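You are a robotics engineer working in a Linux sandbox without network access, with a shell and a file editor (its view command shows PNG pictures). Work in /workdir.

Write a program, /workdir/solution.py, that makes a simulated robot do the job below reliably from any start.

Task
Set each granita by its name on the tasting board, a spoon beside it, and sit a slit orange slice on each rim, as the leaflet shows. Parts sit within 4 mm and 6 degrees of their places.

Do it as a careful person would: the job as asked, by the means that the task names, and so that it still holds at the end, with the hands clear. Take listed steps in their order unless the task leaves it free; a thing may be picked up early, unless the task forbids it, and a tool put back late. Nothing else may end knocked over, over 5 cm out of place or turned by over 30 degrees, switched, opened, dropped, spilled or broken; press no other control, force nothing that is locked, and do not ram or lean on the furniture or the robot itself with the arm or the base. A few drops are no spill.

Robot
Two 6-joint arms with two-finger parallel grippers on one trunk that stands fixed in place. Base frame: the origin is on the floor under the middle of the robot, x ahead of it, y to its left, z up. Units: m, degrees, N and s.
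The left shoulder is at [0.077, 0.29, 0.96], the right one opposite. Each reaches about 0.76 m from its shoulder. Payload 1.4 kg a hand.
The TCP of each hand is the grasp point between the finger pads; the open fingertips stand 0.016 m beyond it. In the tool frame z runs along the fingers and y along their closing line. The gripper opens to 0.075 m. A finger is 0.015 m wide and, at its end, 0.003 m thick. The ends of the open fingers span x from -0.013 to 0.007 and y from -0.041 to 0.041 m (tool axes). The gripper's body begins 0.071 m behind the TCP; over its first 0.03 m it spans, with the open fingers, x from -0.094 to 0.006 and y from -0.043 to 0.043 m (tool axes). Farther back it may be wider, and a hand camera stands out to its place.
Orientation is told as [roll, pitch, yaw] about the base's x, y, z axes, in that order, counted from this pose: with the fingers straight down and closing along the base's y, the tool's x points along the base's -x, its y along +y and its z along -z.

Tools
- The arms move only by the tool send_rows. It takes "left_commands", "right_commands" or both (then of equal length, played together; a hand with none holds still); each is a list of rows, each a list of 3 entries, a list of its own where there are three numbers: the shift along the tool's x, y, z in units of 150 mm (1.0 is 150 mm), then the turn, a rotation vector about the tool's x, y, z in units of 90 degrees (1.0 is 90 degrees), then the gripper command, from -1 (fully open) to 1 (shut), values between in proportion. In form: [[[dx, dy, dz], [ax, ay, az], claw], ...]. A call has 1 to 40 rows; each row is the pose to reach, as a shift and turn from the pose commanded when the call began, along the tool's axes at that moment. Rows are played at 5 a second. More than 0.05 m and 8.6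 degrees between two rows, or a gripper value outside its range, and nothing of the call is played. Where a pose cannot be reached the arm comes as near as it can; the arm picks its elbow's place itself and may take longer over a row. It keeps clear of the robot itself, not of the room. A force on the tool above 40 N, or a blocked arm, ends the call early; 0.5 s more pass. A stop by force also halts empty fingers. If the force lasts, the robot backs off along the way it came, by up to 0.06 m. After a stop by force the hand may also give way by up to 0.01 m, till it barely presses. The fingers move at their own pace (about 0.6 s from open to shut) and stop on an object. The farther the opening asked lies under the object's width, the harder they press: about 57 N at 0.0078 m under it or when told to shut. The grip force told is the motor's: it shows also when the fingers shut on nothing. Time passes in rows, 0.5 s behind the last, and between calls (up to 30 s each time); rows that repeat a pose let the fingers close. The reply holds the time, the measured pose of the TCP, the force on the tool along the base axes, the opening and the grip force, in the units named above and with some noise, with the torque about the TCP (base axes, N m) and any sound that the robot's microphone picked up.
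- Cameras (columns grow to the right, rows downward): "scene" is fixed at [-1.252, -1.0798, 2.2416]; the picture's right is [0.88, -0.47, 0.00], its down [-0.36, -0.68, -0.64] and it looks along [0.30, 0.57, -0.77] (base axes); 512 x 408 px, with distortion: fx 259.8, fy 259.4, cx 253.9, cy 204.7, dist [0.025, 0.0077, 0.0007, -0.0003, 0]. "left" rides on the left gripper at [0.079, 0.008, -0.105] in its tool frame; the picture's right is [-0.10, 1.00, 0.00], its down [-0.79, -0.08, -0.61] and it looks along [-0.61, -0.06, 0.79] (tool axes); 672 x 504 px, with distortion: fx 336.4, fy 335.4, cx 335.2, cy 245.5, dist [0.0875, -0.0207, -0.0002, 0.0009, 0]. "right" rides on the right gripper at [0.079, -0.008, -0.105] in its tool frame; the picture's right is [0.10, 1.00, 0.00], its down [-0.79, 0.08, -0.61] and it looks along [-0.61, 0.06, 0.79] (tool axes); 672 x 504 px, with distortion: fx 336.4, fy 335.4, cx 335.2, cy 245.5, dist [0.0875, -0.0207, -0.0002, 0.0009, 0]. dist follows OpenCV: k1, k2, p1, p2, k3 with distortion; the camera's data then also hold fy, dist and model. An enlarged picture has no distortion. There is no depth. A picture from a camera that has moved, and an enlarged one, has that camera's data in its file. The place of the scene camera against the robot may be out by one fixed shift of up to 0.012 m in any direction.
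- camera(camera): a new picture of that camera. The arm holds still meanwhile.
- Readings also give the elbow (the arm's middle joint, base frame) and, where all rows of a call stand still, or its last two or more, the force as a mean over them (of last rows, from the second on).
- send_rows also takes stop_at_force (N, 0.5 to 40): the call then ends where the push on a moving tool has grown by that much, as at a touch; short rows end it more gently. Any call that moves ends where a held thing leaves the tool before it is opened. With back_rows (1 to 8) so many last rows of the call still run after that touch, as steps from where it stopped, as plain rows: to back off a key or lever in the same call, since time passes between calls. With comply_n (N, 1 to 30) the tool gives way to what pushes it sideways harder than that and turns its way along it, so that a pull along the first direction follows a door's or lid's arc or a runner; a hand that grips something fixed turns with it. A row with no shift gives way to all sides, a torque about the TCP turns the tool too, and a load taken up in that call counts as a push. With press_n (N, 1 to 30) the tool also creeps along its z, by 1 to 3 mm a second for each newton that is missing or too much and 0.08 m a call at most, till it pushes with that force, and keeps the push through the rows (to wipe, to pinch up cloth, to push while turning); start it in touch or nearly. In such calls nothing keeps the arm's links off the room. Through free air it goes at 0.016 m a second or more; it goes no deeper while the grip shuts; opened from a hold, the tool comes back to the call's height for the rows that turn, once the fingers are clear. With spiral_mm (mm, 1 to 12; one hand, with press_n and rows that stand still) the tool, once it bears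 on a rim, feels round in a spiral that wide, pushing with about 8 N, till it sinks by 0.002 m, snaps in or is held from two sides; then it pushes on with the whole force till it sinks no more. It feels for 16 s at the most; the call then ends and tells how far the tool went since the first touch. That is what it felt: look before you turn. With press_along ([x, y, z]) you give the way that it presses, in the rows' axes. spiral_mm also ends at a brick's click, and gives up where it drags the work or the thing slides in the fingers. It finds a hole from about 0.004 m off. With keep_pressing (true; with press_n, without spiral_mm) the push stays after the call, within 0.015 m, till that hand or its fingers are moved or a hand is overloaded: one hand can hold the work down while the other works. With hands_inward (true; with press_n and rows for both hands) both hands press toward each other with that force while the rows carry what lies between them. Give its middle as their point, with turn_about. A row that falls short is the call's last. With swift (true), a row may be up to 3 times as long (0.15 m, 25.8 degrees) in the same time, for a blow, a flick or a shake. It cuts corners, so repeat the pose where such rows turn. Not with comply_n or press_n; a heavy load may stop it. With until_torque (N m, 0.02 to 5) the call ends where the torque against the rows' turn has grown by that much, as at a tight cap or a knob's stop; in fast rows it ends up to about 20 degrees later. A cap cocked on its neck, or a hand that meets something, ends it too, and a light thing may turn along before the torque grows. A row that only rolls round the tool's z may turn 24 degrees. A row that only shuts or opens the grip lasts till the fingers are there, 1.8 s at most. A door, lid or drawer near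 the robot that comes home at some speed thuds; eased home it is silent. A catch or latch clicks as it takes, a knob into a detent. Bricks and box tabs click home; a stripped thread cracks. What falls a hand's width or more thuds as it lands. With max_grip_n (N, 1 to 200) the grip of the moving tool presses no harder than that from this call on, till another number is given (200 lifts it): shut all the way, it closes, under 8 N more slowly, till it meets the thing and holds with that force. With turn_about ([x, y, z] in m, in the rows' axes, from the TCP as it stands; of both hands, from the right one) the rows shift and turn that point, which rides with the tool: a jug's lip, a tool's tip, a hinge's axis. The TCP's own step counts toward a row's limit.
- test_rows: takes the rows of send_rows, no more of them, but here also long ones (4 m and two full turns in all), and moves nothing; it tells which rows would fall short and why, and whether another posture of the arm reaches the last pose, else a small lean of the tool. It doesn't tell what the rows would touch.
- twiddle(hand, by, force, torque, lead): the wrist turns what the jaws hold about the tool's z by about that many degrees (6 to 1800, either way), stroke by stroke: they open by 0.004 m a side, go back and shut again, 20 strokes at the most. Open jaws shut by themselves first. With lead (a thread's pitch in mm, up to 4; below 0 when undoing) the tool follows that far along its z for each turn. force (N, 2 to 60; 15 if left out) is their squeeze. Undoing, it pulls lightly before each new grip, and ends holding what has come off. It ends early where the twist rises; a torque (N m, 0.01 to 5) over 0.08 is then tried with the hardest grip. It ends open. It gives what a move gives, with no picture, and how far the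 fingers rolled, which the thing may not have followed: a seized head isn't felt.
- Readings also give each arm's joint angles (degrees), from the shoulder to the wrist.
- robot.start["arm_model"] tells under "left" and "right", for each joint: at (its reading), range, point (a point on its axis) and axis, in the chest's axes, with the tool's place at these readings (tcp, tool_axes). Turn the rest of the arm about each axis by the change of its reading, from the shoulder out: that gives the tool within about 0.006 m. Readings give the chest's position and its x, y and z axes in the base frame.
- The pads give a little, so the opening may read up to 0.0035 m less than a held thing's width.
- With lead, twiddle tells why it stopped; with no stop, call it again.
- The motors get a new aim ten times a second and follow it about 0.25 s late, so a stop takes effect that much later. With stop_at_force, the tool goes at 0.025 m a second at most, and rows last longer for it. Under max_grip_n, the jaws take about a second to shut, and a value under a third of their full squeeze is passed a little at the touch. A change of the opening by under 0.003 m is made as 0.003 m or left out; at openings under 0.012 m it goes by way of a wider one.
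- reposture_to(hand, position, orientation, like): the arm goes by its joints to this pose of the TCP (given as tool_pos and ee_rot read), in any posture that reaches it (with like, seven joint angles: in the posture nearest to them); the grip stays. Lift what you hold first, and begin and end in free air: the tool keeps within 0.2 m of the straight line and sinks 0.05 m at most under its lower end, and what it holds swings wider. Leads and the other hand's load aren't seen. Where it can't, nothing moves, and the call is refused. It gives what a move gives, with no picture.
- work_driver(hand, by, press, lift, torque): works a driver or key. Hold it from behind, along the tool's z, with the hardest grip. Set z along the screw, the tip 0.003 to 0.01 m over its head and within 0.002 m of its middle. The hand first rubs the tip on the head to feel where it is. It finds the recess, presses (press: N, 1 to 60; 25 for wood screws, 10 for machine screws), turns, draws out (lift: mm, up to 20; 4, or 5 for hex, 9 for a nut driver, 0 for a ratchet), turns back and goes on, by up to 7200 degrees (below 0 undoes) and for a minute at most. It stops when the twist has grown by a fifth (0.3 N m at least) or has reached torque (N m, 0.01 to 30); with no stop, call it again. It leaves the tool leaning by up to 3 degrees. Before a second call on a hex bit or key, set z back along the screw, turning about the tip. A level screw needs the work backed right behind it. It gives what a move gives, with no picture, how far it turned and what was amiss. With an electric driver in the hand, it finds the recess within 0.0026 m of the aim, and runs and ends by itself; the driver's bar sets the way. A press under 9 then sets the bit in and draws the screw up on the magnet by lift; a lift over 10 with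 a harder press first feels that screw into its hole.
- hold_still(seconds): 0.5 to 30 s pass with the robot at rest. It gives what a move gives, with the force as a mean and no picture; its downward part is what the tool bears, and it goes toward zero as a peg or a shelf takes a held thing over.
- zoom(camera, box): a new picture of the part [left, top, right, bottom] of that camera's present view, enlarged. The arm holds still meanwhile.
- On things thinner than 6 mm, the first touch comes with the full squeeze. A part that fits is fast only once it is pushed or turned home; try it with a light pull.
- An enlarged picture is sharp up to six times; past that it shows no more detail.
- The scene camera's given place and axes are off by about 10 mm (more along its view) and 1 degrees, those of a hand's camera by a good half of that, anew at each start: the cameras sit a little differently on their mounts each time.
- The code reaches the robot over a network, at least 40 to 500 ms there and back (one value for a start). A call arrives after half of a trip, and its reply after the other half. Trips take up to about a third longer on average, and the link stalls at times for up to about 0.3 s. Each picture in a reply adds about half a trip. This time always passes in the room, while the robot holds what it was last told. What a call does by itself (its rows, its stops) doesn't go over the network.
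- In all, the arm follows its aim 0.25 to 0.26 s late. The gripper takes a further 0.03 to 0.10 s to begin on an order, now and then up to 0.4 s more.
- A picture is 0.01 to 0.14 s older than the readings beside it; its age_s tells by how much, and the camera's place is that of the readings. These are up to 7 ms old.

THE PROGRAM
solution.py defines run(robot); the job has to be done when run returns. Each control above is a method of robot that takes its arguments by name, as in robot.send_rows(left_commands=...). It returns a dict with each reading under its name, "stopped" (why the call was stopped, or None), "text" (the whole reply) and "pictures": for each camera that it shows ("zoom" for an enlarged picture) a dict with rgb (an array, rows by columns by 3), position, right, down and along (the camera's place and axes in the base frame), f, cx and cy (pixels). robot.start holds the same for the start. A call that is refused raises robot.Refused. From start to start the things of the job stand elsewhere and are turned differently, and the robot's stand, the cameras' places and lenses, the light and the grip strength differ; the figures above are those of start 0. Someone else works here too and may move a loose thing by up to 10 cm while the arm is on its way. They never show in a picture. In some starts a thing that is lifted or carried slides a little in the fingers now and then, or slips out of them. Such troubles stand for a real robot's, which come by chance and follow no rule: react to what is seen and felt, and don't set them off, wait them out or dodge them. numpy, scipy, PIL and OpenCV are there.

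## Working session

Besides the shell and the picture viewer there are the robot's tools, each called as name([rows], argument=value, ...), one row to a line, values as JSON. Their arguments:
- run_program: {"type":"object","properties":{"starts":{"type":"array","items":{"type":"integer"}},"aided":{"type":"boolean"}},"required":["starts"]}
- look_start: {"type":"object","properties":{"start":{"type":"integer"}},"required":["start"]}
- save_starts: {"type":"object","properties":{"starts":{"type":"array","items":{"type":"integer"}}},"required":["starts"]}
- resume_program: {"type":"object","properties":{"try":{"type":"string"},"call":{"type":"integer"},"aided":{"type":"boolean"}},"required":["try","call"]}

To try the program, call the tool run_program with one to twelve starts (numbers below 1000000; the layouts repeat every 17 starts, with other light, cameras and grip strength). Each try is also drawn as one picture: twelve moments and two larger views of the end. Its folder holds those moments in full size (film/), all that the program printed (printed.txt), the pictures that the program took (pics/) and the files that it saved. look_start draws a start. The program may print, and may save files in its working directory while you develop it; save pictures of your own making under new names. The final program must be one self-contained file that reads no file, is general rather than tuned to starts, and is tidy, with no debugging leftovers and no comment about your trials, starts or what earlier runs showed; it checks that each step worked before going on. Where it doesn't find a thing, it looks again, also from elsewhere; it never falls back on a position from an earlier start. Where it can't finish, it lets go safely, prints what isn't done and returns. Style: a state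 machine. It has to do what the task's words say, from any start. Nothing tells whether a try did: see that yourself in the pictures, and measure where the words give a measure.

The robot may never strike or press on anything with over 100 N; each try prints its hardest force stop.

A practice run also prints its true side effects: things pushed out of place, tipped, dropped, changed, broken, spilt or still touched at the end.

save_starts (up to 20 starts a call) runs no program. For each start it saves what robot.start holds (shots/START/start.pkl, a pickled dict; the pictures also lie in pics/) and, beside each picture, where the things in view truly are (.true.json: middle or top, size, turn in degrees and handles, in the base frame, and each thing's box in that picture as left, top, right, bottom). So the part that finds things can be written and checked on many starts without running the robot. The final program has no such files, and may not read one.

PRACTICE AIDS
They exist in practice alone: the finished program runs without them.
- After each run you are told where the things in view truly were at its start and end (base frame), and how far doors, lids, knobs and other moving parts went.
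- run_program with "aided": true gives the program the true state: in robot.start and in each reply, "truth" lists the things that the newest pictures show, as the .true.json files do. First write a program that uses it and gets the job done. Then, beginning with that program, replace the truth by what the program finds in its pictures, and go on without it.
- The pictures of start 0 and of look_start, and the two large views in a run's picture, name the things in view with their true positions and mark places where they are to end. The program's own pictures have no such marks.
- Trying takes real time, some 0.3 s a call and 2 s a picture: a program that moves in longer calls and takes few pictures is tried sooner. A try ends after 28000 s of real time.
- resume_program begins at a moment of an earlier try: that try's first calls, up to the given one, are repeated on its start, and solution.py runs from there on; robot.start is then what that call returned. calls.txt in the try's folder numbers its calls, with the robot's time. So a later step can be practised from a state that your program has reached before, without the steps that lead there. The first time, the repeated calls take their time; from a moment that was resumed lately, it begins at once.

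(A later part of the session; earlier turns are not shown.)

```bash
cd /workdir && cat src/80_cell.py src/85_hands.py
```

```text
# ---------------------------------------------------------------- looking round the table

# How far a thing may be from where it is expected, in its own axes (mm, degrees): at rest, and in the fingers.
AT_REST = {"spoon": [4, 4, 3, 4, 4, 3], "glass": [4, 4, 2.5, 2.5, 2.5, 0.01], "slice": [3, 3, 4, 6, 8, 4],
           "rail": [4, 4, 1, 0.3, 0.3, 3], "rest": [4, 4, 1, 0.3, 0.3, 3]}
IN_HAND = {"spoon": [3, 0.7, 2, 3, 5, 1.5], "glass": [3, 1.5, 2.5, 3, 3, 0.01], "slice": [2, 2, 1, 1.5, 1.5, 6]}
STRAY = [1.2, 1.2, 1.2, 0.25, 0.25, 0.25]   # what the arms' calibration leaves
# The share of its outline that is found if a thing is there, and the scores that make a find possible and sure.
MATCH = {"spoon": 0.5, "glass": 0.48, "slice": 0.42, "rail": 0.5, "rest": 0.5, "board": 0.55}
LIKELY = {"glass": (0.28, 0.4), "rail": (0.4, 0.53), "rest": (0.4, 0.5), "spoon": (0.33, 0.48), "slice": (0.3, 0.55)}


class Cell:
    """The two arms and what is known of the table."""

    def __init__(self, robot):
        self.arms = [Arm(robot, hand) for hand in SIDE]
        self.lenses = {arm: robot.start["pictures"][arm.hand] for arm in self.arms}
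        self.board, self.things, self.arm = None, [], None
        self.chance = np.random.default_rng(0)

    def every(self, kind):
        return [thing for thing in self.things if thing.kind == kind]

    def obstacles(self, *but):
        fixed = [Thing("robot", np.eye(4)), self.board, Thing("backdrop", self.board.pose)]
        return fixed + [thing for thing in self.things if thing not in but]

    def nearer_arm(self, point):
        return min(self.arms, key=lambda arm: np.linalg.norm(point - shoulder(arm.hand)) - 0.04 * (arm is self.arm))

    def travel(self, arm, q, room=22, but=None, **carrying):
        """Take an arm to a posture, once the other one is out of the way."""
        if self.arm not in (None, arm):
            self.travel(self.arm, parked(self.arm))
        self.arm, other = arm, self.arms[arm is self.arms[0]]
        resting = Thing("parked", move(shoulder(other.hand)) @ rz(parked(other)[0]))
        arm.sweep(route(arm, q, self.obstacles(but) + [resting], room, **carrying), 26 if carrying else 36)

    def look(self, points=None):
        """A view from where the hand is, enlarged on some points if they are given."""
        arm, box = self.arm, None
        if points is not None:
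            whole, rays = self.lenses[arm], carry(inv(arm.tool() @ arm.mount), points)
            size = np.array(whole["rgb"].shape[1::-1])
            uv = np.clip(lens(whole, rays), 0, size)
            half = size / 2 * max(1 / 6, whole["f"] * MM / rays[:, 2].mean() / 5.5, *(np.ptp(uv, axis=0) + 50) / size)
            if half[0] < 0.36 * size[0]:
                centre = np.clip((uv.min(axis=0) + uv.max(axis=0)) / 2, half, size - half)
                box = np.r_[centre - half, centre + half].astype(int).tolist()
        return View(arm, arm.picture(box)).mask_robot()

    def look_at(self, thing, *more):
        """An enlarged view of a thing, without what stands in front of it."""
        view = self.look(np.vstack([carry(one.pose, hull(one.kind)) for one in (thing, *more)]))
        eye, middle = view.camera()[:3, 3], thing.middle()
        return view.mask([carry(other.pose, hull(other.kind)) for other in self.every("glass") + self.every("slice")
                          if np.linalg.norm(other.middle() - eye) < np.linalg.norm(middle - eye)
                          and distance(middle, [other], 0) > 15])

    def face(self, arm, point, *wishes, **limits):
        """Bring an arm's camera to bear on a point; False if it cannot."""
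        q = viewpoint(arm, point, self.obstacles(), *wishes, **limits)
        if q is not None:
            self.travel(arm, q)
        return q is not None

    def inspect(self, thing, arm=None):
        """Measure a thing's pose from close by and two sides; False if it is not there."""
        arm, views = arm or self.nearer_arm(thing.middle()), []
        ahead = bearing(thing.middle() - shoulder(arm.hand))
        angles = [(58, ahead + 22), (32, ahead - 22)] if thing.kind == "glass" else [(65, ahead + 30), (45, ahead - 30)]
        if thing.kind == "slice" and not lies_flat(thing):
            angles = [(high, ahead + wrap(2 * (bearing(thing.pose[:3, axis]) - ahead)) / 2) for high, axis in ((65, 0), (35, 2))]
        for elevation, heading in angles + [(self.chance.uniform(40, 70), ahead + self.chance.uniform(-45, 45))]:
            if self.face(arm, thing.middle(), 0.23, elevation, heading):
                views.append(self.look_at(thing))
            if len(views) > 1:
                pose, fit = locate(EDGES[thing.kind], thing.pose, views, AT_REST[thing.kind])
                if fit.match > MATCH[thing.kind] and fit.seen > 0.3:
                    thing.pose = pose
                    return True
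        return False

    def find_board(self, lift):
        """Sweep the room with each hand's camera, then look at the board from many postures to calibrate."""
        views = {arm: [] for arm in self.arms}
        for arm in self.arms:
            arm.reposture(parked(arm))
        for self.arm in self.arms:
            for swing in (20, -10, -35):
                self.arm.sweep(np.linspace(self.arm.joints(), [SIDE[self.arm.hand] * swing, 15, 66 - lift, 78, 0, 0], 8), 36)
                views[self.arm].append(self.look().mask_robot(14))
            self.arm.sweep(np.linspace(self.arm.joints(), parked(self.arm), 8), 36)
        sweeps = sum(views.values(), [])
        rough = spot_board(sweeps)
        if rough is None:
            raise Setback("the tasting board was not found")
        self.board = Thing("board", rough)
        for arm in self.arms:
            s, ahead = SIDE[arm.hand], bearing(rough[:3, 1])
            for x, y, reach, elevation, heading, roll in (
                    (30, 0, 0.42, 50, -20, 15), (140, 0, 0.3, 50, 0, 0), (140, -30, 0.32, 28, 5, 0),
                    (20, -20, 0.3, 35, -25, 0), (-60, -30, 0.32, 35, -20, 0), (60, -30, 0.3, 40, 15, -25),
                    (80, -90, 0.3, 70, None, -80), (80, -90, 0.3, 70, None, 80)):
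                if self.face(arm, carry(rough, [-s * x * MM, y * MM, 0]), reach, elevation,
                             None if heading is None else ahead + s * heading, s * roll, floor=SKYLINE + 0.015):
                    views[arm].append(self.look())
            fit_mount(arm, views[arm])
        close = [view for pair in itertools.zip_longest(*views.values()) for view in pair if view and view not in sweeps]
        self.board.pose, matched = calibrate(self.arms, close, rough)
        if any(sum(view.arm is arm for view in matched) < 5 for arm in self.arms):
            raise Setback("the arms could not be calibrated on the board")
        for arm in self.arms:
            arm.jaws(0.016)
        return matched

    def scan(self, jitter, hint=None):
        """Views of the table round the board, shifted by up to jitter mm, and of a spot where something was lost."""
        views = []
        for arm in sorted(self.arms, key=lambda arm: arm is not self.arm):
            if hint is not None and arm is self.nearer_arm(hint):
                for turn in (35, -35):
                    if self.face(arm, hint, 0.27, 60, bearing(hint - shoulder(arm.hand)) + turn, floor=SKYLINE + 0.015):
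                        views.append(self.look())
            for x, y in ((100, -20), (-150, -170), (0, -190), (200, -200), (380, -170), (460, -30), (380, 160)):
                dx, dy, de = self.chance.uniform(-jitter, jitter, 3)
                spot = carry(self.board.pose, [(dx - SIDE[arm.hand] * x) * MM, (y + dy) * MM, 0])
                if self.face(arm, spot, 0.32, 68 + de / 5, floor=SKYLINE + 0.015):
                    views.append(self.look())
        return views

    def board_has_moved(self, views):
        """Check the board's pose in some views, and follow it if it has been moved."""
        def fitted(guess, spread):
            return locate(board_edges, guess, witnesses(views, guess[:3, 3]), spread)

        rough = spot_board(views) if fitted(self.board.pose, STRAY)[1].match < MATCH["board"] else None
        if rough is not None:
            self.board.pose = fitted(rough, [5, 5, 0.01, 0.01, 0.01, 1])[0]
        return rough is not None

    def admit(self, finds, count):
        """Add finds to the things known until there are so many of their kind; doubtful ones get a closer look."""
        doubts = 0
        for score, thing in finds:
            possible, sure = LIKELY[thing.kind]
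            known = self.every(thing.kind)
            if len(known) >= count or score < possible or doubts > 3:
                break
            if any(same(thing, other) for other in known) or thing.kind == "glass" and not thing.flavour:
                continue
            doubts += score < sure
            self.things.append(thing)
            if score < sure and (not self.inspect(thing) or any(same(thing, other) for other in known)):
                self.things.remove(thing)

    def identify(self, views):
        """Find in some views whatever of the job's things is not known."""
        centre = carry(self.board.pose, [0, -0.2, 0])
        for kind, count, radius in (("glass", 4, 0.75), ("rail", 1, 0.45), ("rest", 1, 0.45), ("spoon", 4, 0.6)):
            if len(self.every(kind)) < count:
                self.admit(discover(kind, views, self.obstacles(), centre, radius), count)
        for rail in self.every("rail"):
            self.admit(slices_on(rail, views), 4)
        if len(self.every("slice")) < 4:
            self.admit(discover_slices(views, self.obstacles()), 4)


def parked(arm):
    return np.array([SIDE[arm.hand] * 30, -20, 100, 75, 0, 0])


def lies_flat(thing):
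    return abs(thing.pose[2, 2]) > 0.7


def same(thing, other):
    return np.linalg.norm(thing.middle() - other.middle()) < 0.012 or bool(thing.flavour) and thing.flavour == other.flavour


# ---------------------------------------------------------------- handling things

class Hands(Cell):
    """Taking hold of a thing, steering it and letting it go."""

    def __init__(self, robot):
        super().__init__(robot)
        self.held, self.hold = None, None    # the thing between the fingers, and its pose in the tool's axes

    def widest(self, arm, thing, tool):
        """How far the fingers can open round a thing without crowding others."""
        openings = GRIPS[thing.kind].opening + np.array([6, 4, 2, 0]) * MM
        rooms = np.array([clearance(arm, arm.solve(tool[None]), opening, self.obstacles(thing))[0] for opening in openings])
        return openings[-1] if thing.kind == "glass" else openings[np.argmax(rooms >= min(2, rooms[-1] - 0.2))]

    def edge(self, tool, distances, tries=7):
        """Move the open fingers along their way to or from a grip, keeping them centred on the thing."""
        axes = np.eye(4)
        axes[:3, 1], axes[:3, 2] = tool[:3, 1], backed_off(tool, 1)[:3, 3] - tool[:3, 3]
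        axes[:3, 0] = np.cross(axes[:3, 1], axes[:3, 2])
        for far in distances:
            self.arm.glide(backed_off(tool, far))
            self.arm.settle(backed_off(tool, far), (2, 0.9, 3) if far else (1, 0.8, 0.9), axes=axes, tries=tries)

    def grasp(self, arm, thing, grip, force):
        """Close an arm's fingers on a thing, after a last look at it on the way in."""
        far = GRIPS[thing.kind].approach
        arm.jaws(self.widest(arm, thing, thing.pose @ grip))
        self.travel(arm, arm.solve(backed_off(thing.pose @ grip, far)))
        self.edge(thing.pose @ grip, [0.8 * far])
        pose, fit = locate(EDGES[thing.kind], thing.pose, [self.look_at(thing)], STRAY)
        if fit.seen > 0.3:
            if fit.match < MATCH[thing.kind] - 0.1:
                raise Setback(f"a {thing.kind} is not where it was seen")
            thing.pose = pose
        self.held, self.hold = thing, inv(grip)
        self.edge(thing.pose @ grip, [0.4 * far, 0])
        self.hold = inv(arm.tool()) @ thing.pose
        arm.grip(force)
        if not arm.holds():
            raise Setback(f"the fingers missed a {thing.kind}")

    def steer(self, pose, within, point=np.eye(4), **options):
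        """Move the held thing until a frame on it is at a pose, within so many mm; returns what is left of the way."""
        self.arm.glide(pose @ inv(self.hold @ point))
        self.arm.settle(pose, within, point=self.hold @ point, **options)
        return gap(self.arm.tool() @ self.hold @ point, pose)

    def look_in_hand(self, *more):
        """Measure how the thing sits in the fingers; returns the view, with the thing left out of account."""
        arm, thing = self.arm, self.held
        thing.pose = arm.tool() @ self.hold
        if not arm.holds():
            raise Setback(f"a {thing.kind} has left the fingers")
        view = self.look_at(thing, *more)
        fits = [locate(EDGES[thing.kind], arm.tool() @ self.hold, [view], np.multiply(IN_HAND[thing.kind], slack))
                for slack in (1, 2.5)]
        pose, fit = fits[int(fits[1][1].match > fits[0][1].match + 0.06)]
        if fit.match < MATCH[thing.kind] - 0.17 and fit.seen > 0.3:
            raise Setback(f"a {thing.kind} is not seen in the fingers")
        thing.pose, self.hold = pose, inv(arm.tool()) @ pose
        return view.mask([carry(pose, hull(thing.kind))] * (thing.kind != "spoon"))

    def lay(self, end):
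        self.steer(shift(0, 0, 0.005) @ end, (0.8, 0.8, 1.5))
        self.arm.glide(shift(0, 0, 0.0005) @ end @ inv(self.hold), learn=0)

    def seat(self, end):
        """The recess is barely wider than the foot, so its near edge is dipped in and drawn to the wall first."""
        toe, dip = shift(-FOOT_RADIUS * MM, 0, 0), ry(-6)
        self.steer(end @ toe @ shift(0.003, 0, 0.008) @ dip, (1.2, 0.5, 1.5), toe, axes=end)
        self.steer(end @ toe @ shift(0.003, 0, 0.001) @ dip, (1.5, 0.6, 1.0), toe, axes=end, tries=5)
        self.steer(end @ toe @ shift(-0.002, 0, 0.001) @ dip, (1.6, 1.0, 1.2), toe, axes=end, tries=3)
        self.arm.weight /= 3
        self.arm.glide(end @ toe @ shift(-0.002, 0, 0) @ inv(self.hold @ toe), learn=0)

    def hang(self, end):
        """Lower the slit over the rim; where it does not go on, try again a little to either side."""
        for aside in (0, 2.5, -2.5, 5, -5):
            over = end @ shift(aside * MM, 0, 0)
            self.steer(shift(0, 0, 0.0215) @ over, (0.6, 1.2, 1), axes=end)
            if self.steer(shift(0, 0, 0.012) @ over, (2, 2, 2), axes=end, tries=2)[2] > -4:
                self.steer(shift(0, 0, 0.005) @ over, (1.5, 1.5, 1), axes=end, tries=3)
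                self.arm.glide(shift(0, 0, 0.0005) @ over @ inv(self.hold), learn=0)
                return
        raise Setback("a slice does not go onto the rim")

    def let_go(self):
        arm, thing, far = self.arm, self.held, GRIPS[self.held.kind].approach
        arm.weight, self.held, self.hold = 0.0, None, None
        arm.jaws(self.widest(arm, thing, arm.tool()), 3)
        arm.sag = np.clip(arm.sag, -0.3, 0.1)
        self.edge(arm.tool(), [0.4 * far], tries=2)
        arm.glide(backed_off(arm.tool(), 0.6 * far))

    def clear_hand(self):
        """If the fingers hold something, lower it till it is nearly down; then open them."""
        if self.held:
            drops = shift(0, 0, -np.arange(0, 0.2, 0.002)) @ self.arm.tool()
            q = self.arm.solve(drops)
            room = clearance(self.arm, q, self.arm.width, self.obstacles(self.held), carry(self.hold, hull(self.held.kind)))
            try:
                if self.arm.holds():
                    self.arm.glide(drops[np.argmax((room < 0) | (self.arm.spare(q).min(axis=1) < 1))])
            finally:
                self.held.pose = self.arm.tool() @ self.hold
                self.let_go()
```

```bash
cd /workdir && cat src/90_job.py dev/log.py; cat lg.sh build.sh
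```

```text
# ---------------------------------------------------------------- the job

STEPS = ("spoon", "glass", "slice")    # in the leaflet's order
TOLERANCE = np.array([4.0, 6.0])       # mm, degrees
SWINGS = (0, -60, -45, -30, -15, 15, 22, 30, 37, 45, 52, 60, 68)    # where on a rim a slice may be hung at first
PATIENCE = 16                          # setbacks before giving up


def aligned(kind, pose, like):
    """Of the poses in which a thing looks the same, the one that is nearest to another."""
    turned = pose @ (rz(np.arange(0, 360, 0.25)) if kind == "glass" else GRIPS[kind].turns)
    return turned[np.linalg.norm(gap(like, turned)[:, 3:], axis=1).argmin()]


def misfit(pose, place):
    """The shares of the tolerance that a pose uses up, in position and in angle."""
    return np.linalg.norm(gap(place.pose, aligned(place.kind, pose, place.pose)).reshape(2, 3), axis=1) / TOLERANCE


class Job(Hands):
    """A state machine: each state does one step, checks it and returns the next state."""

    def __init__(self, robot):
        super().__init__(robot)
        self.refused = robot.Refused
        self.places, self.names, self.done = [], {}, {}
        self.thing = self.place = self.origin = self.end = self.hint = None
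        self.swing = 0.0    # by how much a glass is to be turned
        self.setbacks = 0   # in all
        self.stumbles = 0   # setbacks since the last grasp
        self.attempts = 0   # grasps since something was last ticked off
        self.searches = 0   # fruitless looks round since then

    def run(self):
        state = self.survey
        while state:
            try:
                state = state()
            except (Setback, self.refused) as setback:
                print("Setback:", setback)
                self.setbacks, self.stumbles = self.setbacks + 1, self.stumbles + 1
                if state == self.finish:
                    state = self.report
                else:
                    state = self.recover if self.setbacks < (PATIENCE if self.places else 4) else self.finish

    # ------------------------------------------------------------ states

    def survey(self):
        """Find the board, calibrate on it and read which granita goes where."""
        views = self.find_board(8 * self.setbacks)
        flavours = read_names(self.board.pose, views)
        if flavours is None:
            raise Setback("the names on the board could not be read")
        for k, flavour in enumerate(flavours):
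            recess = Place("glass", self.board, recess_pose(k), flavour)
            for place in (Place("spoon", self.board, slot_pose(k)), recess, Place("slice", recess, ON_RIM, swings=SWINGS)):
                self.places.append(place)
                self.names[place] = f"the {flavour} {place.kind}"
        return self.take_stock

    def take_stock(self):
        """Look over the table afresh for everything that is not yet in its place."""
        views = self.scan(60 * bool(self.things or self.searches), self.hint)
        if self.board_has_moved(views):
            self.done.clear()
        self.things, self.hint = list(self.done.values()), None
        self.identify(views)
        return self.choose

    def choose(self):
        """Pick the next move of the leaflet's earliest unfinished step."""
        wanting = [place for place in self.places if place not in self.done]
        if not wanting:
            return self.review
        if self.attempts > 12 or self.searches > 4:
            return self.finish
        kind = min((place.kind for place in wanting), key=STEPS.index)
        places = [place for place in wanting if place.kind == kind]
        loose = [thing for thing in self.every(kind) if thing not in self.done.values()]
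        for self.thing, self.place in itertools.product(loose, places):
            if self.sits(self.thing.pose) or self.swing_home():
                return self.check
        for berths in ([], self.berths(kind, loose)) if loose else ():
            choice = next_move(self.arms, loose, places, berths, self.obstacles(), self.whim)
            if choice:
                self.thing, self.place, arm = choice
                self.measure(arm)
                return self.pick
        for self.thing, self.place in itertools.product(loose, places):
            if kind == "slice" and self.place.blockers([self.thing]):
                self.swing = self.chance.uniform(40, 65) - bearing(-carry(inv(self.place.support.pose), self.thing.middle()))
                return self.turn
        self.searches += 1
        return self.take_stock

    def pick(self):
        """Take hold of the chosen thing with a grip that also suits its place."""
        thing, grips, others = self.thing, GRIPS[self.thing.kind], self.obstacles(self.thing)
        costs = grip_costs(self.arm, grips, thing.pose @ grips.turns, others)
        costs += (self.place.costs(self.arm, others) + self.whim(thing))[:, None]
        self.attempts, self.stumbles = self.attempts + 1, 0
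        if not np.isfinite(costs.min()):
            return self.choose
        grip, turn = np.unravel_index(costs.argmin(), costs.shape)
        thing.pose = thing.pose @ grips.turns[turn]
        self.origin = spot_of(thing)
        self.grasp(self.arm, thing, grips.poses[grip], grips.force)
        return self.lift

    def lift(self):
        """Raise the thing clear of what it is on, and measure how it sits in the fingers."""
        arm, thing, grips = self.arm, self.thing, GRIPS[self.thing.kind]
        arm.weight, arm.load_at = grips.weight, move(thing.middle(self.hold))
        start = arm.tool() @ self.hold
        if not self.stumbles or distance(carry(start, hull(thing.kind)), self.obstacles(thing)).min() < 8:
            for share in (0.3, 0.6, 1) if thing.kind == "slice" else (1,):
                self.steer(shift(0, 0, share * grips.lift) @ start, (1.5, 1.5, 2.5) if share < 1 else (3, 3, 3), tries=3)
        self.look_in_hand()
        return self.transfer

    def transfer(self):
        """Carry the thing to just above its place."""
        arm, thing, grips = self.arm, self.thing, GRIPS[self.thing.kind]
        ends, costs = self.place.ends()
        q = arm.solve(np.array([ends, shift(0, 0, grips.lift) @ ends]) @ inv(self.hold))
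        room = clearance(arm, q[0], grips.opening, self.obstacles(thing))
        costs = costs + strain(arm, q).max(axis=0) + 3 * np.exp(-room / 2)
        if costs.min() > 45:
            raise Setback(f"a {thing.kind} cannot be set down the way it is held")
        self.end = ends[costs.argmin()]
        self.travel(arm, q[1, costs.argmin()], 14, thing, load=carry(self.hold, hull(thing.kind)), level=thing.kind == "glass")
        return self.put

    def put(self):
        """Sight the thing against its place, lower it home and let go."""
        thing, support, end = self.thing, self.place.support, self.end
        above = shift(0, 0, 0.027 if thing.kind == "slice" else 0.014)
        for _ in range(3):
            self.steer(above @ end, (1.5, 1.5, 2))
            if support.kind in EDGES:
                pose, fit = locate(EDGES[support.kind], support.pose, [self.look_in_hand(support)], STRAY)
                if fit.match < MATCH[support.kind] - 0.15 and fit.seen > 0.2:
                    raise Setback(f"the {support.kind} is not where it was seen")
                end = pose @ inv(support.pose) @ self.end
            else:
                self.look_in_hand()
            if np.abs(gap(thing.pose, above @ end)).max() < 5:
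                break
        {"spoon": self.lay, "glass": self.seat, "slice": self.hang}[thing.kind](end)
        thing.pose = self.end
        self.let_go()
        return self.check

    def turn(self):
        """Turn a glass in its recess, and with it the slice on its rim."""
        glass, grips, shares = self.done[self.place.support], GRIPS["glass"], np.linspace(0, 1, 4)
        others = self.obstacles(glass, self.thing)
        costs = np.max([[grip_costs(arm, grips, glass.pose @ grips.turns @ rz(angle),
                                    others + [Thing("garnish", swung(self.thing.pose, glass.pose, angle))])
                         + 2 * (arm is not self.arm) + self.whim(glass)[:, None] for arm in self.arms]
                        for angle in shares * np.clip(self.swing, -70, 70)], axis=0)
        self.attempts += 1
        if not np.isfinite(costs.min()):
            raise Setback("a glass cannot be turned")
        arm, grip, turn = np.unravel_index(costs.argmin(), costs.shape)
        glass.pose = self.place.support.pose @ grips.turns[turn]
        self.grasp(self.arms[arm], glass, grips.poses[grip], 10)
        way = self.arm.tool() @ self.hold @ rz(np.linspace(0, np.clip(self.swing, -70, 70), 20))
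        self.arm.sweep(self.arm.solve(way[1:] @ inv(self.hold)), 14)
        self.arm.settle(way[-1] @ inv(self.hold), (0.8, 0.8, 2), 0.8, tries=4)
        self.thing.pose, glass.pose = way[-1] @ inv(way[0]) @ self.thing.pose, self.place.support.pose
        self.let_go()
        return self.check

    def check(self):
        """Measure the thing, and tick it off if it sits at its own place."""
        self.measure(None)
        if self.sits(self.thing.pose):
            self.done[self.place], self.thing.pose = self.thing, self.place.pose
            self.attempts = self.searches = 0
            return self.choose
        self.swing = self.swing_home()
        return self.turn if self.swing and self.attempts <= 12 else self.choose

    def review(self):
        """Look at everything once more, in case later work has disturbed it."""
        for k in range(0, len(self.places), 3):
            spoon, glass, slice_ = setting = [self.done[place] for place in self.places[k:k + 3]]
            views = []
            for turn in (20, -15):
                if self.face(self.nearer_arm(glass.middle()), glass.middle(), 0.27, 55, bearing(spoon.pose[:3, 0]) + turn):
                    views.append(self.look_at(glass, spoon, slice_))
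            for place, thing in zip(self.places[k:], setting):
                pose, fit = locate(EDGES[thing.kind], thing.pose, views, np.divide(AT_REST[thing.kind], 2))
                if fit.match < MATCH[thing.kind] or misfit(pose, place).max() > 0.9:
                    if not self.inspect(thing) or misfit(thing.pose, place).max() > 0.95:
                        del self.done[place]
        self.setbacks += 1
        return self.choose if len(self.done) < len(self.places) and self.setbacks < PATIENCE else self.finish

    def recover(self):
        """After a setback: go on with what is still held, or put it back; else clear the hand and look again."""
        if not self.places:
            return self.survey
        if self.held and self.held is self.thing and self.arm.holds() and self.stumbles < 4:
            self.place = self.place if self.stumbles < 3 else self.origin
            return self.lift
        if self.held:
            self.hint = self.held.middle(self.arm.tool() @ self.hold) * [1, 1, 0] + BOARD_TOP * UP
        self.clear_hand()
        return self.take_stock

    def finish(self):
        if self.places:
            self.clear_hand()
            self.travel(self.arm, parked(self.arm))
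        return self.report

    def report(self):
        missing = [self.names[place] for place in self.places if place not in self.done] if self.places else ["everything"]
        print("Not done: " + ", ".join(missing) if missing else "The tasting board is set.")

    # ------------------------------------------------------------ helpers of the states

    def measure(self, arm):
        if not self.inspect(self.thing, arm):
            self.hint = self.thing.middle()
            raise Setback(f"a {self.thing.kind} is not where it was expected")

    def sits(self, pose):
        """Whether the thing in question is at its own place in this pose; the more tries, the less margin is kept."""
        return (self.place in self.places and self.place.flavour == self.thing.flavour
                and misfit(pose, self.place).max() < min(0.95, 0.68 + 0.04 * self.attempts))

    def swing_home(self):
        """The angle by which to turn a glass so that the slice on it comes to its place, or 0 if none will do."""
        if self.thing.kind != "slice" or not self.place.blockers([self.thing]):
            return 0.0
        angles = np.arange(-180, 180, 0.5)
        poses = swung(self.thing.pose, self.place.support.pose, angles)
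        best = np.argmin([np.linalg.norm(misfit(pose, self.place)) for pose in poses])
        return angles[best] * self.sits(poses[best])

    def berths(self, kind, loose):
        """Spots where a thing can be set down to be gripped anew, besides the free places of its kind."""
        rests = self.every("rest")
        if kind == "spoon":
            across = [shift(x * MM, 0, 0.015) @ rz(90) for x in range(-60, 61, 30)]
            along = [shift(0, -0.0065, 0.006) @ rz(yaw) for yaw in (-20, 20, 160, 200)]
            flat = [spot_of(thing) for thing in loose if thing.pose[2, 3] < TABLE + 0.004]
            return ([Place(kind, rest, local) for rest in rests for local in across + along]
                    + [Place(kind, spot.support, spot.local @ rz(yaw)) for spot in flat for yaw in range(60, 360, 60)])
        if kind == "glass":
            return [Place(kind, rest, shift(x * MM, -0.0065, 0.005)) for rest in rests for x in (-45, 45)]
        return [Place(kind, rail, on_rail(along)) for rail in self.every("rail") for along in (-55, 0, 55)]

    def whim(self, thing):
        """Random costs for the grips, so that a thing that keeps failing is not taken the same way again."""
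        return self.chance.uniform(0, 0.7 * max(0, self.attempts - 2), len(GRIPS[thing.kind].costs))


def run(robot):
    Job(robot).run()


import pickle,sys,time
np.set_printoptions(precision=1,suppress=True,linewidth=170)
LOG=dict(views=[],moves=[],truth={},calls=0,fits=[]); OUT=open('log.txt','w')
def say(*a): print(*a,file=OUT,flush=True)
CAL='offset gain droop wind_up base mount'.split()
def patch(owner,name):
    def deco(f):
        old=owner[name] if isinstance(owner,dict) else getattr(owner,name)
        new=functools.wraps(old)(lambda *a,**k:f(old,*a,**k))
        owner.__setitem__(name,new) if isinstance(owner,dict) else setattr(owner,name,new)
    return deco
@patch(View,'__init__')
def _(old,s,arm,p):
    old(s,arm,p); s.n=len(LOG['views']); LOG['views'].append(dict(hand=arm.hand,p=dict(p,rgb=cv2.imencode('.png',p['rgb'])[1].ravel()),read=arm.read.copy(),aim=arm.aim.copy(),width=arm.width,tag=LOG.get('tag'),truth=dict(LOG['truth']),call=LOG['calls']))
@patch(Arm,'follow')
def _(old,s,path,learn=0.,urge=0.):
    b=s.joints(); r=old(s,path,learn,urge); LOG['moves'].append(dict(tag=LOG.get('tag'),hand=s.hand,before=b,goal=np.array(path[-1]),n=len(path),after=s.joints(),aim=s.aim.copy(),read=s.read.copy(),sag=s.sag.copy(),friction=s.friction.copy(),way=s.way.copy(),weight=s.weight,learn=learn,call=LOG['calls'])); return r
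@patch(Arm,'settle')
def _(old,s,goal,*a,**k):
    P=k.get('point',np.eye(4)); A=k.get('axes',np.eye(4))[:3,:3]; n=LOG['calls']; e=gap(goal,s.tool()@P); r=old(s,goal,*a,**k); f=gap(goal,s.tool()@P)
    say('      ~',sys._getframe(3).f_code.co_name,e[:3]@A,'>',f[:3]@A,f[3:],LOG['calls']-n); return r
@patch(Arm,'grip')
def _(old,s,*a): old(s,*a); say('   grip w%.1f f%.1f'%(s.width/MM,s.squeeze))
NAME=dict(spoon='tasting spoon',glass='granita',slice='slit',rail='garnish rail',rest='spoon rest')
def truth(n): return [t for t in LOG['truth'].values() if n in t['name']]
def rel(kind,P):
    B=JOB.board.pose; L=inv(B)@P; c=carry(L,[0,0,dict(spoon=.004,glass=.053,rail=.017,rest=.007).get(kind,0)])/MM
    s='%s yaw%.1f tilt%.1f'%(c,bearing(L[:3,0]),np.degrees(np.arccos(L[2,2])))+(' roll%.1f'%np.degrees(np.arcsin(L[2,0])))*(kind=='slice')
    if truth('tasting board') and kind in NAME:
        b=truth('tasting board')[0]; I=inv(move(b['centre'][:2]+[.768])@rz(b['yaw']))
        for t in sorted(truth(NAME[kind]),key=lambda t:np.linalg.norm(carry(I,t['centre'])/MM-c))[:1]: s+=' | true %s y%d t%d'%(carry(I,t['centre'])/MM,wrap(t['yaw']-b['yaw']+180*(kind=='spoon')),t['tilt'])
    return s
@patch(globals(),'locate')
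def _(old,shape,guess,views,spread,*a,**k):
    P,f=old(shape,guess,views,spread,*a,**k); who=sys._getframe(2).f_code.co_name
    if who not in('discover','weigh_slice') and spread[0] not in(5,7.5):
        kind=([n for n in EDGES if EDGES[n] is shape]+['slice'])[0]; LOG['fits'].append(dict(who=who,kind=kind,guess=guess,pose=P,views=[v.n for v in views],spread=spread,match=f.match,free=[np.packbits(v.free) for v in views]))
        say('  ',who,kind,[v.n for v in views],'m%.2f s%.2f'%(f.match,f.seen),f.x[:6],rel(kind,P) if kind!='board' else '')
    return P,f
@patch(Cell,'admit')
def _(old,s,finds,count):
    for sc,t in finds[:count+2]: say('    find',t.kind,t.flavour or '','%.2f'%sc,rel(t.kind,t.pose))
    old(s,finds,count)
for _n in 'survey take_stock choose pick lift transfer put turn check review recover finish'.split():
    @patch(Job,_n)
    def _(old,s,n=_n):
        LOG['tag']=n+' '+(s.thing.kind if s.thing else ''); t=time.process_time()
        say(f"[{LOG['calls']}]",LOG['tag'],*([s.names.get(s.place,'berth'),s.arm.hand] if n=='pick' else []))
        try: return old(s)
        except Exception as e: say('!!!',repr(e)); raise
        finally:
            if n=='check': say('   ==>',s.names.get(s.place,'berth'),'DONE' if s.place in s.done else 'not done')
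            if n=='take_stock': say('    known',dict(collections.Counter(t.kind for t in s.things)),'cpu%.0f'%(time.process_time()-t))
CAP=[1300,50]; T0=time.time()
class Capped(BaseException): pass
class Spy:
    def __init__(s,r): s.r=r; s.start=r.start; s.Refused=r.Refused; s.note(r.start)
    def note(s,r):
        LOG['last']=r; new=r.get('truth') or []
        for t in new:
            one=not any(n in t['name'] for n in('tasting spoon','slice'))
            for k in [k for k,o in LOG['truth'].items() if o['name']==t['name'] and (one or np.linalg.norm(np.subtract(o['centre'],t['centre']))<.012)]:
                if one and not(JOB.held and JOB.held.flavour and JOB.held.flavour in t['name']) and np.linalg.norm(np.subtract(LOG['truth'][k]['centre'],t['centre'])[:2])>.003: say('   MOVED',t['name'],np.subtract(t['centre'],LOG['truth'][k]['centre'])/MM)
                del LOG['truth'][k]
        for t in new: LOG['truth'][(t['name'],*t['centre'])]=t
        for l in r.get('text','').split('\n'):
            if 'sound' in l.lower(): say('   SOUND',l[:150])
        return r
    def __getattr__(s,n):
        def f(**k):
            LOG['calls']+=1
            if LOG['calls']>CAP[0] or time.time()-T0>CAP[1]*60: raise Capped()
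            return s.note(getattr(s.r,n)(**k))
        return f
def run(robot):
    global JOB
    robot=Spy(robot); JOB=c=Job(robot)
    try: c.run()
    except Capped: print('CAPPED',LOG['tag'],len(c.done))
    finally: pickle.dump(dict(views=LOG['views'],moves=LOG['moves'],fits=LOG['fits'],start=robot.start,board=c.board and c.board.pose,cal={a.hand:{k:getattr(a,k) for k in CAL} for a in c.arms}),open('log.pkl','wb'))
#!/bin/sh
# lg.sh RUN from to [all] : log lines between two call numbers
awk -v a=$2 -v b=$3 '/^\[[0-9]+\]/{n=substr($1,2)+0} n>=a&&n<=b' runs/$1/log.txt | if [ -z "$4" ]; then grep -v "~\|find"; else grep -v find; fi | sed 's/  */ /g; s/\[ /[/g; s/ \]/]/g; s/\. / /g; s/\.\]/]/g' | cut -c1-150
#!/bin/sh
# ./build.sh [extra dev files]
cd /workdir && cat src/*.py "$@" > solution.py && python3 -c "import runpy; assert runpy.run_path('solution.py')['run']" && echo built
```

```bash
cd /workdir && ls runs | tail -20; ls runs/016_start34 runs/016_start34/film; cat runs/016_start34/printed.txt; cat sv.py; cat dev/lib.py; cat dev/exp.py dev/e7.py; ls shots | head -50
```

```text
012_start28
012_start29
012_start30
012_start33
013_start18
014_start17
015_start0
015_start1
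015_start10
015_start2
015_start3
015_start4
015_start5
015_start6
015_start7
015_start8
016_start34
016_start35
016_start37
016_start44
runs/016_start34:
calls.txt
film
film.png
log.pkl
log.txt
pics
printed.txt
solution.py

runs/016_start34/film:
00_0s.png
01_54s.png
02_108s.png
03_178s.png
04_322s.png
05_507s.png
06_838s.png
07_1036s.png
08_1275s.png
09_1572s.png
10_1940s.png
11_2337s.png
Setback: a slice is not where it was expected
CAPPED take_stock slice 11
exec(open('/workdir/dev/lib.py').read())
L,arms,view=run_log(sys.argv[1])
if len(sys.argv)==2: print([(i,o['tag']) for i,o in enumerate(L['views']) if o['tag']!='cal'])
else: overlay(L,view,list(map(int,sys.argv[4:])),int(sys.argv[2]),float(sys.argv[3]))
import os;os.environ["OPENBLAS_NUM_THREADS"]="1"
import glob,pickle,json,sys,time
for _f in sorted(glob.glob('/workdir/src/*.py')): exec(compile(open(_f).read(),_f,'exec'))
np.set_printoptions(precision=2,suppress=True,linewidth=170)
STARTS=[1,2,3,5,6,7,9,10,11,12,14,15]
def data(st): return pickle.load(open(f'/workdir/runs/008_start{st}/log.pkl','rb'))
def grid(ims,cols,name='m.png',sc=1):
    ims=[cv2.resize(i,None,fx=sc,fy=sc,interpolation=cv2.INTER_AREA if sc<1 else cv2.INTER_CUBIC) for i in ims]
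    H=max(i.shape[0] for i in ims);W=max(i.shape[1] for i in ims)
    ims=[np.pad(i if i.ndim==3 else np.dstack([i]*3),((0,H-i.shape[0]),(0,W-i.shape[1]),(0,0))) for i in ims]
    while len(ims)%cols: ims.append(ims[0]*0)
    cv2.imwrite('/workdir/'+name,np.vstack([np.hstack(ims[i:i+cols]) for i in range(0,len(ims),cols)])[:,:,::-1])

class _R: pass
def load(st):
    out,truth,log,start=data(st); r=_R(); r.start=start; arms={h:Arm(r,h) for h in SIDE}; V=[]
    for o in out:
        a=arms[o['hand']]; a.read,a.aim,a.width=o['read'],o['aim'],o['width']; v=View(a,o['p']); v.tag=o['tag']; v.hand=a.hand; V.append(v)
    return arms,V,lambda n:[t for t in truth if n in t['name']]
def draw(v,shape,T,col=(0,255,0),im=None):
    im=v.picture['rgb'].copy() if im is None else im
    for k,L in shape(inv(T)[:3,3]):
        r=carry(T,L[:,0])
        for p,ok in zip(lens(v.picture,r),v.shows(r)): cv2.circle(im,tuple((p*16).astype(int).tolist()),14,col if ok else (0,0,255),-1,cv2.LINE_AA,4)
    return im

def loadc(st):
    arms,V,get=load(st); cal,B=pickle.load(open(f'/workdir/dev/c{st}.pkl','rb'))
    for h,a in arms.items(): a.__dict__.update(cal[h])
    for v in V: v.mask_robot()
    t=get('board')[0]; W=B@inv(move(t['centre'][:2]+[.768])@rz(t['yaw']))
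    return arms,V,get,B,W
def run_log(name):
    L=pickle.load(open(glob.glob(f'/workdir/runs/{name}*/log.pkl')[0] if '_' not in name else f'/workdir/runs/{name}/log.pkl','rb')); r=_R(); r.start=L['start']; arms={h:Arm(r,h) for h in SIDE}
    for h,a in arms.items(): a.__dict__.update(L['cal'][h])
    def view(i):
        o=L['views'][i]; a=arms[o['hand']]; a.read,a.aim,a.width=o['read'],o['aim'],o['width']; p=dict(o['p'])
        if p['rgb'].ndim<3: p['rgb']=cv2.imdecode(p['rgb'],1)
        v=View(a,p).mask_robot(); v.tag=o['tag']; v.o=o; return v
    return L,arms,view
def show(view,idx,cols=3,sc=.66):
    ims=[]
    for i in idx:
        v=view(i); im=np.ascontiguousarray(v.picture['rgb'][::-1,::-1]); cv2.putText(im,f'{i} {v.tag}',(5,22),0,.8,(0,255,255),2); ims.append(im)
    grid(ims,cols,sc=sc)
def tw(L,v):
    tb=[t for t in v.o['truth'].values() if 'tasting board' in t['name']][0]
    return L['board']@inv(move(tb['centre'][:2]+[.768])@rz(tb['yaw']))
def fitview(L,view,f,k=0):
    v=view(f['views'][k]); v.free=np.unpackbits(f['free'][k])[:v.free.size].reshape(v.free.shape); return v
def overlay(L,view,idx,cols=2,sc=1):
    ims=[]
    for i in idx:
        v=view(i); im=None
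        for f in L['fits']:
            if i in f['views']: v=fitview(L,view,f,f['views'].index(i)); im=draw(v,EDGES[f['kind']],inv(v.camera())@f['pose'],im=im)
        im=np.ascontiguousarray((v.picture['rgb'] if im is None else im)[::-1,::-1]); cv2.putText(im,f'{i} {v.tag}',(5,22),0,.8,(0,255,255),2); ims.append(im)
    grid(ims,cols,sc=sc); return ims
def run(robot):
    robot=Spy(robot); c=Cell(robot)
    try: work(c,robot)
    finally: dump(c,robot)
def work(c,robot):
    tag=lambda t:LOG.__setitem__('tag',t)
    tag('cal'); c.get_bearings(); B=c.board
    print(sorted(round(float(v.fit.match),2) for v in c.views if hasattr(v,'fit'))[:3])
    tag('stock')
    for a in c.arms[::-1]:
        a.jaws(.014)
        for x,y in ((390,60),(390,-150),(200,-200),(0,-190),(-150,-170),(100,-20)):
            _,q=viewpoint(a,carry(B,[-SIDE[a.hand]*x*MM,y*MM,0]),c.obstacles(),.34,68)
            if q is not None: c.travel(a,q); c.look(a)
    at=lambda t,z,dy=0:move(t['centre'][:2]+[z])@rz(t['yaw']+dy)
    W=B@inv(at(truth('tasting board')[0],.768))
    sp=[Thing('spoon',W@at(t,t['centre'][2]-.004,180)) for t in truth('tasting spoon')]
    gl=[Thing('glass',W@at(truth(n)[0],.75)) for n in ['passion','raspberry','mint','coffee']]
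    rail=W@at(truth('garnish rail')[-1],.75)
    sl=[Thing('slice',rail@shift(x,0,.031)@rz(90)@rx(90)) for x in (-.054,-.018,.018,.054)]
    c.things=sp+gl+sl+[Thing('rail',rail),Thing('rest',W@at(truth('spoon rest')[-1],.75))]
    SH=dict(spoon=spoon_edges,glass=lambda e:[('line',circle(37,89.5,64))],slice=slice_outline)
    pts=lambda t,T:carry(T,np.vstack([l[:,0] for k,l in SH[t.kind](UP)]+[circle(30,0)[:,0],circle(10,107)[:,0]]*(t.kind=='glass')))
    for a in c.arms:
      for n,t in enumerate(sp+gl+sl):
        if min(c.arms,key=lambda b:np.linalg.norm(t.pose[:3,3]-shoulder(b.hand))) is not a: continue
        tag(f'{t.kind} {n}'); b=bearing(t.pose[:3,3]-shoulder(a.hand)); near=lambda h:b+(h-b+90)%180-90
        for e,hd in dict(spoon=((65,b+30),(45,b-30)),glass=((55,b+20),(30,b-20)),slice=((65,near(bearing(t.pose[:3,0]))),(42,near(bearing(t.pose[:3,2])))))[t.kind]:
            _,q=viewpoint(a,pts(t,t.pose).mean(0),c.obstacles([t]),.23,e,hd)
            if q is None: print('noview',n); continue
            try: c.travel(a,q); c.look(a,pts(t,t.pose),25)
            except Setback as e: print(n,e); assert a.aim_known
        if t.kind=='glass':
            cs,tu=grip_costs(a,'glass',t.pose,c.obstacles([t])); k=np.argmin(cs+GRIPS['glass'].costs); tag(f'hover {n}')
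            if np.isfinite(cs[k]): c.travel(a,a.solve(shift(0,0,.035)@t.pose@tu[k]@GRIPS['glass'].poses[k])); c.look(a,pts(t,t.pose),20)
0
1
10
11
12
13
14
15
16
2
3
4
5
6
7
8
9
```

```bash
cd /workdir && for s in 34 35 37 44; do echo == $s; grep -n "^\[" runs/016_start$s/log.txt | sed 's/^[0-9]*://' | tr '\n' ' ' | cut -c1-2600; echo; done
```

```text
== 34
[0] survey  [57] take_stock  [104] choose  [109] pick spoon the raspberry spoon right [121] lift spoon [123] transfer spoon [124] put spoon [139] check spoon [145] choose spoon [149] pick spoon the mint spoon right [158] lift spoon [161] transfer spoon [162] put spoon [171] check spoon [177] choose spoon [181] pick spoon the coffee spoon right [193] lift spoon [195] transfer spoon [196] put spoon [207] check spoon [212] choose spoon [218] pick spoon the coffee spoon right [227] lift spoon [230] transfer spoon [231] put spoon [239] check spoon [244] choose spoon [244] take_stock spoon [276] choose spoon [282] pick spoon the passion fruit spoon right [293] lift spoon [295] transfer spoon [296] put spoon [321] check spoon [327] choose spoon [331] pick glass the passion fruit glass right [341] lift glass [344] transfer glass [345] put glass [362] check glass [368] choose glass [376] pick glass the mint glass right [387] lift glass [390] transfer glass [391] put glass [401] check glass [406] choose glass [412] pick glass the coffee glass right [429] lift glass [433] transfer glass [434] put glass [449] check glass [455] choose glass [461] pick glass the raspberry glass left [472] lift glass [475] transfer glass [476] put glass [489] check glass [495] choose glass [500] pick slice the passion fruit slice left [512] lift slice [516] transfer slice [517] put slice [533] check slice [538] turn slice [562] check slice [567]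 turn slice [593] check slice [599] choose slice [605] pick slice the coffee slice right [616] lift slice [620] transfer slice [621] put slice [632] check slice [637] turn slice [660] check slice [666] choose slice [672] pick slice the raspberry slice left [686] lift slice [690] transfer slice [691] put slice [705] check slice [711] choose slice [719] pick slice the raspberry slice left [735] lift slice [742] transfer slice [743] put slice [763] check slice [769] choose slice [777] pick slice the raspberry slice left [789] lift slice [795] transfer slice [796] put slice [809] check slice [815] turn slice [837] check slice [843] choose slice [849] pick slice the mint slice left [874] lift slice [883] transfer slice [884] put slice [903] check slice [910] turn slice [930] check slice [936] turn slice [956] check slice [962] choose slice [968] pick slice the passion fruit slice left [981] lift slice [985] transfer slice [986] put slice [1005] check slice [1010] turn slice [1030] check slice [1037] recover slice [1037] take_stock slice [1108] choose slice [1108] take_stock slice 

== 35
[0] survey  [57] take_stock  [90] choose  [94] pick spoon the passion fruit spoon left [104] lift spoon [106] transfer spoon [107] put spoon [121] check spoon [128] choose spoon [133] pick spoon the raspberry spoon right [145] lift spoon [147] transfer spoon [148] put spoon [159] check spoon [164] choose spoon [168] pick spoon the mint spoon right [179] lift spoon [181] transfer spoon [182] put spoon [194] check spoon [198] choose spoon [203] pick spoon the coffee spoon right [211] lift spoon [213] transfer spoon [214] put spoon [221] check spoon [225] choose spoon [229] pick glass the passion fruit glass right [237] lift glass [239] transfer glass [241] put glass [258] check glass [263] choose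 glass [269] pick glass the passion fruit glass right [283] lift glass [286] transfer glass [287] put glass [306] check glass [311] choose glass [317] pick glass the raspberry glass left [334] lift glass [339] transfer glass [340] put glass [357] check glass [363] choose glass [369] recover glass [369] take_stock glass [401] choose glass [406] pick glass the mint glass right [415] lift glass [417] transfer glass [418] put glass [430] check glass [434] choose glass [440] pick glass the coffee glass left [448] lift glass [451] transfer glass [452] put glass [471] check glass [477] choose glass [484] pick slice the passion fruit slice right [508] lift slice [512] transfer slice [513] put slice [536] check slice [541] turn slice [566] check slice [572] choose slice [578] pick slice the raspberry slice right [592] lift slice [597] transfer slice [598] put slice [614] check slice [619] turn slice [634] check slice [639] turn slice [657] check slice [662] choose slice [662] check slice [669] choose slice [675] pick slice the mint slice right [694] lift slice [699] transfer slice [700] put slice [721] check slice [726] turn slice [746] check slice [751] choose slice [757] pick slice the passion fruit slice right [767] recover slice [767] take_stock slice [822] choose slice [827] pick slice the raspberry slice right [842] lift slice [846] transfer slice [847] put slice [870] check slice [875] choose slice [881] pick slice the raspberry slice right [898] lift slice [904] transfer slice [905] put slice [924] check slice [929] choose slice [936] pick slice the coffee slice right [951] lift slice [955] transfer slice [957] put slice [970] check slice [975] choose slice [981] pick slice the coffee slice right [997] lift slice 

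== 37
[0] survey  [57] take_stock  [94] choose  [100] pick spoon the raspberry spoon right [112] lift spoon [114] transfer spoon [115] put spoon [130] check spoon [136] choose spoon [141] pick spoon the mint spoon right [150] lift spoon [152] transfer spoon [153] put spoon [167] check spoon [173] choose spoon [178] pick spoon the coffee spoon right [186] lift spoon [189] transfer spoon [190] put spoon [206] check spoon [212] choose spoon [218] pick spoon berth right [238] lift spoon [243] transfer spoon [244] put spoon [258] check spoon [262] choose spoon [268] pick spoon the passion fruit spoon left [284] lift spoon [289] transfer spoon [290] put spoon [306] check spoon [313] choose spoon [321] recover glass [321] take_stock glass [361] choose glass [367] pick glass the passion fruit glass right [384] recover glass [388] take_stock glass [443] choose glass [447] pick glass the passion fruit glass right [464] recover glass [468] take_stock glass [504] choose glass [509] pick glass the passion fruit glass right [524] lift glass [527] transfer glass [528] put glass [545] check glass [552] choose glass [560] pick glass the mint glass right [578] lift glass [581] transfer glass [582] put glass [600] check glass [606] choose glass [612] pick glass the mint glass right [630] lift glass [635] transfer glass [636] put glass [650] check glass [656] choose glass [662] pick glass the coffee glass right [681] lift glass [683] transfer glass [684] put glass [699] check glass [705] choose glass [705] take_stock glass [743] choose glass [749] pick glass the raspberry glass left [758] lift glass [761] transfer glass [762] put glass [784] check glass [790] choose glass [796] pick slice the passion fruit slice left [809] lift slice [813] transfer slice [814] put slice [835] check slice [842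] choose slice [850] pick slice the raspberry slice left [861] lift slice [867] transfer slice [868] put slice [914] check slice [920] choose slice [925] pick slice the passion fruit slice left [939] lift slice [945] transfer slice [946] put slice [967] check slice [974] turn slice [997] check slice [1002] turn slice [1022] check slice [1028] choose slice [1028] check slice [1035] turn slice [1063] check slice [1068] choose slice [1073] pick slice the coffee slice right [1084] lift slice [1088] transfer slice [1089] put slice [1119] check slice [1124] turn slice [1156] check slice 

== 44
[0] survey  [58] take_stock  [88] choose  [93] pick spoon the passion fruit spoon left [109] lift spoon [113] transfer spoon [114] put spoon [126] check spoon [131] choose spoon [137] pick spoon the raspberry spoon left [152] lift spoon [155] transfer spoon [156] put spoon [167] check spoon [174] choose spoon [180] pick spoon the raspberry spoon left [190] lift spoon [194] transfer spoon [195] put spoon [205] check spoon [212] choose spoon [220] pick spoon the mint spoon right [235] lift spoon [237] transfer spoon [238] put spoon [249] check spoon [255] choose spoon [261] pick spoon the mint spoon right [277] lift spoon [280] transfer spoon [281] put spoon [296] check spoon [302] choose spoon [308] pick spoon the mint spoon right [320] lift spoon [323] transfer spoon [324] put spoon [335] check spoon [341] choose spoon [347] pick spoon the mint spoon right [358] lift spoon [363] transfer spoon [364] put spoon [369] recover spoon [369] lift spoon [370] transfer spoon [371] put spoon [388] check spoon [394] choose spoon [400] pick spoon the mint spoon right [410] lift spoon [413] transfer spoon [414] put spoon [424] check spoon [430] choose spoon [435] pick spoon the coffee spoon right [444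] lift spoon [445] recover spoon [448] take_stock spoon [483] choose spoon [483] check spoon [491] choose spoon [496] pick spoon the coffee spoon right [504] lift spoon [506] transfer spoon [507] put spoon [516] check spoon [522] choose spoon [528] pick spoon the coffee spoon right [550] lift spoon [555] transfer spoon [556] put spoon [565] recover spoon [565] lift spoon [566] transfer spoon [567] put spoon [580] check spoon [586] choose spoon [592] pick spoon the coffee spoon right [609] lift spoon [614] transfer spoon [615] put spoon [635] check spoon [641] choose spoon [647] pick spoon the coffee spoon right [668] lift spoon [673] transfer spoon [674] put spoon [692] check spoon [698] choose spoon [704] pick spoon the coffee spoon right [721] lift spoon [724] transfer spoon [725] put spoon [736] check spoon [742] choose spoon [748] pick spoon the coffee spoon right [760] lift spoon [763] transfer spoon [764] put spoon [775] check spoon [781] choose spoon [787] pick spoon the coffee spoon right [798] lift spoon [800] transfer spoon [801] put spoon [819] check spoon [825] choose spoon [831] pick spoon the coffee spoon right [850] lift spoon [855] transfer spoon [856] put spoon [868] check spoon [874] choose spoon [878] pick glass the mint glass right [886] lift glass [889] transfer glass [890] put glass [899] recover glass [899] lift glass [900] transfer glass [901] put
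```

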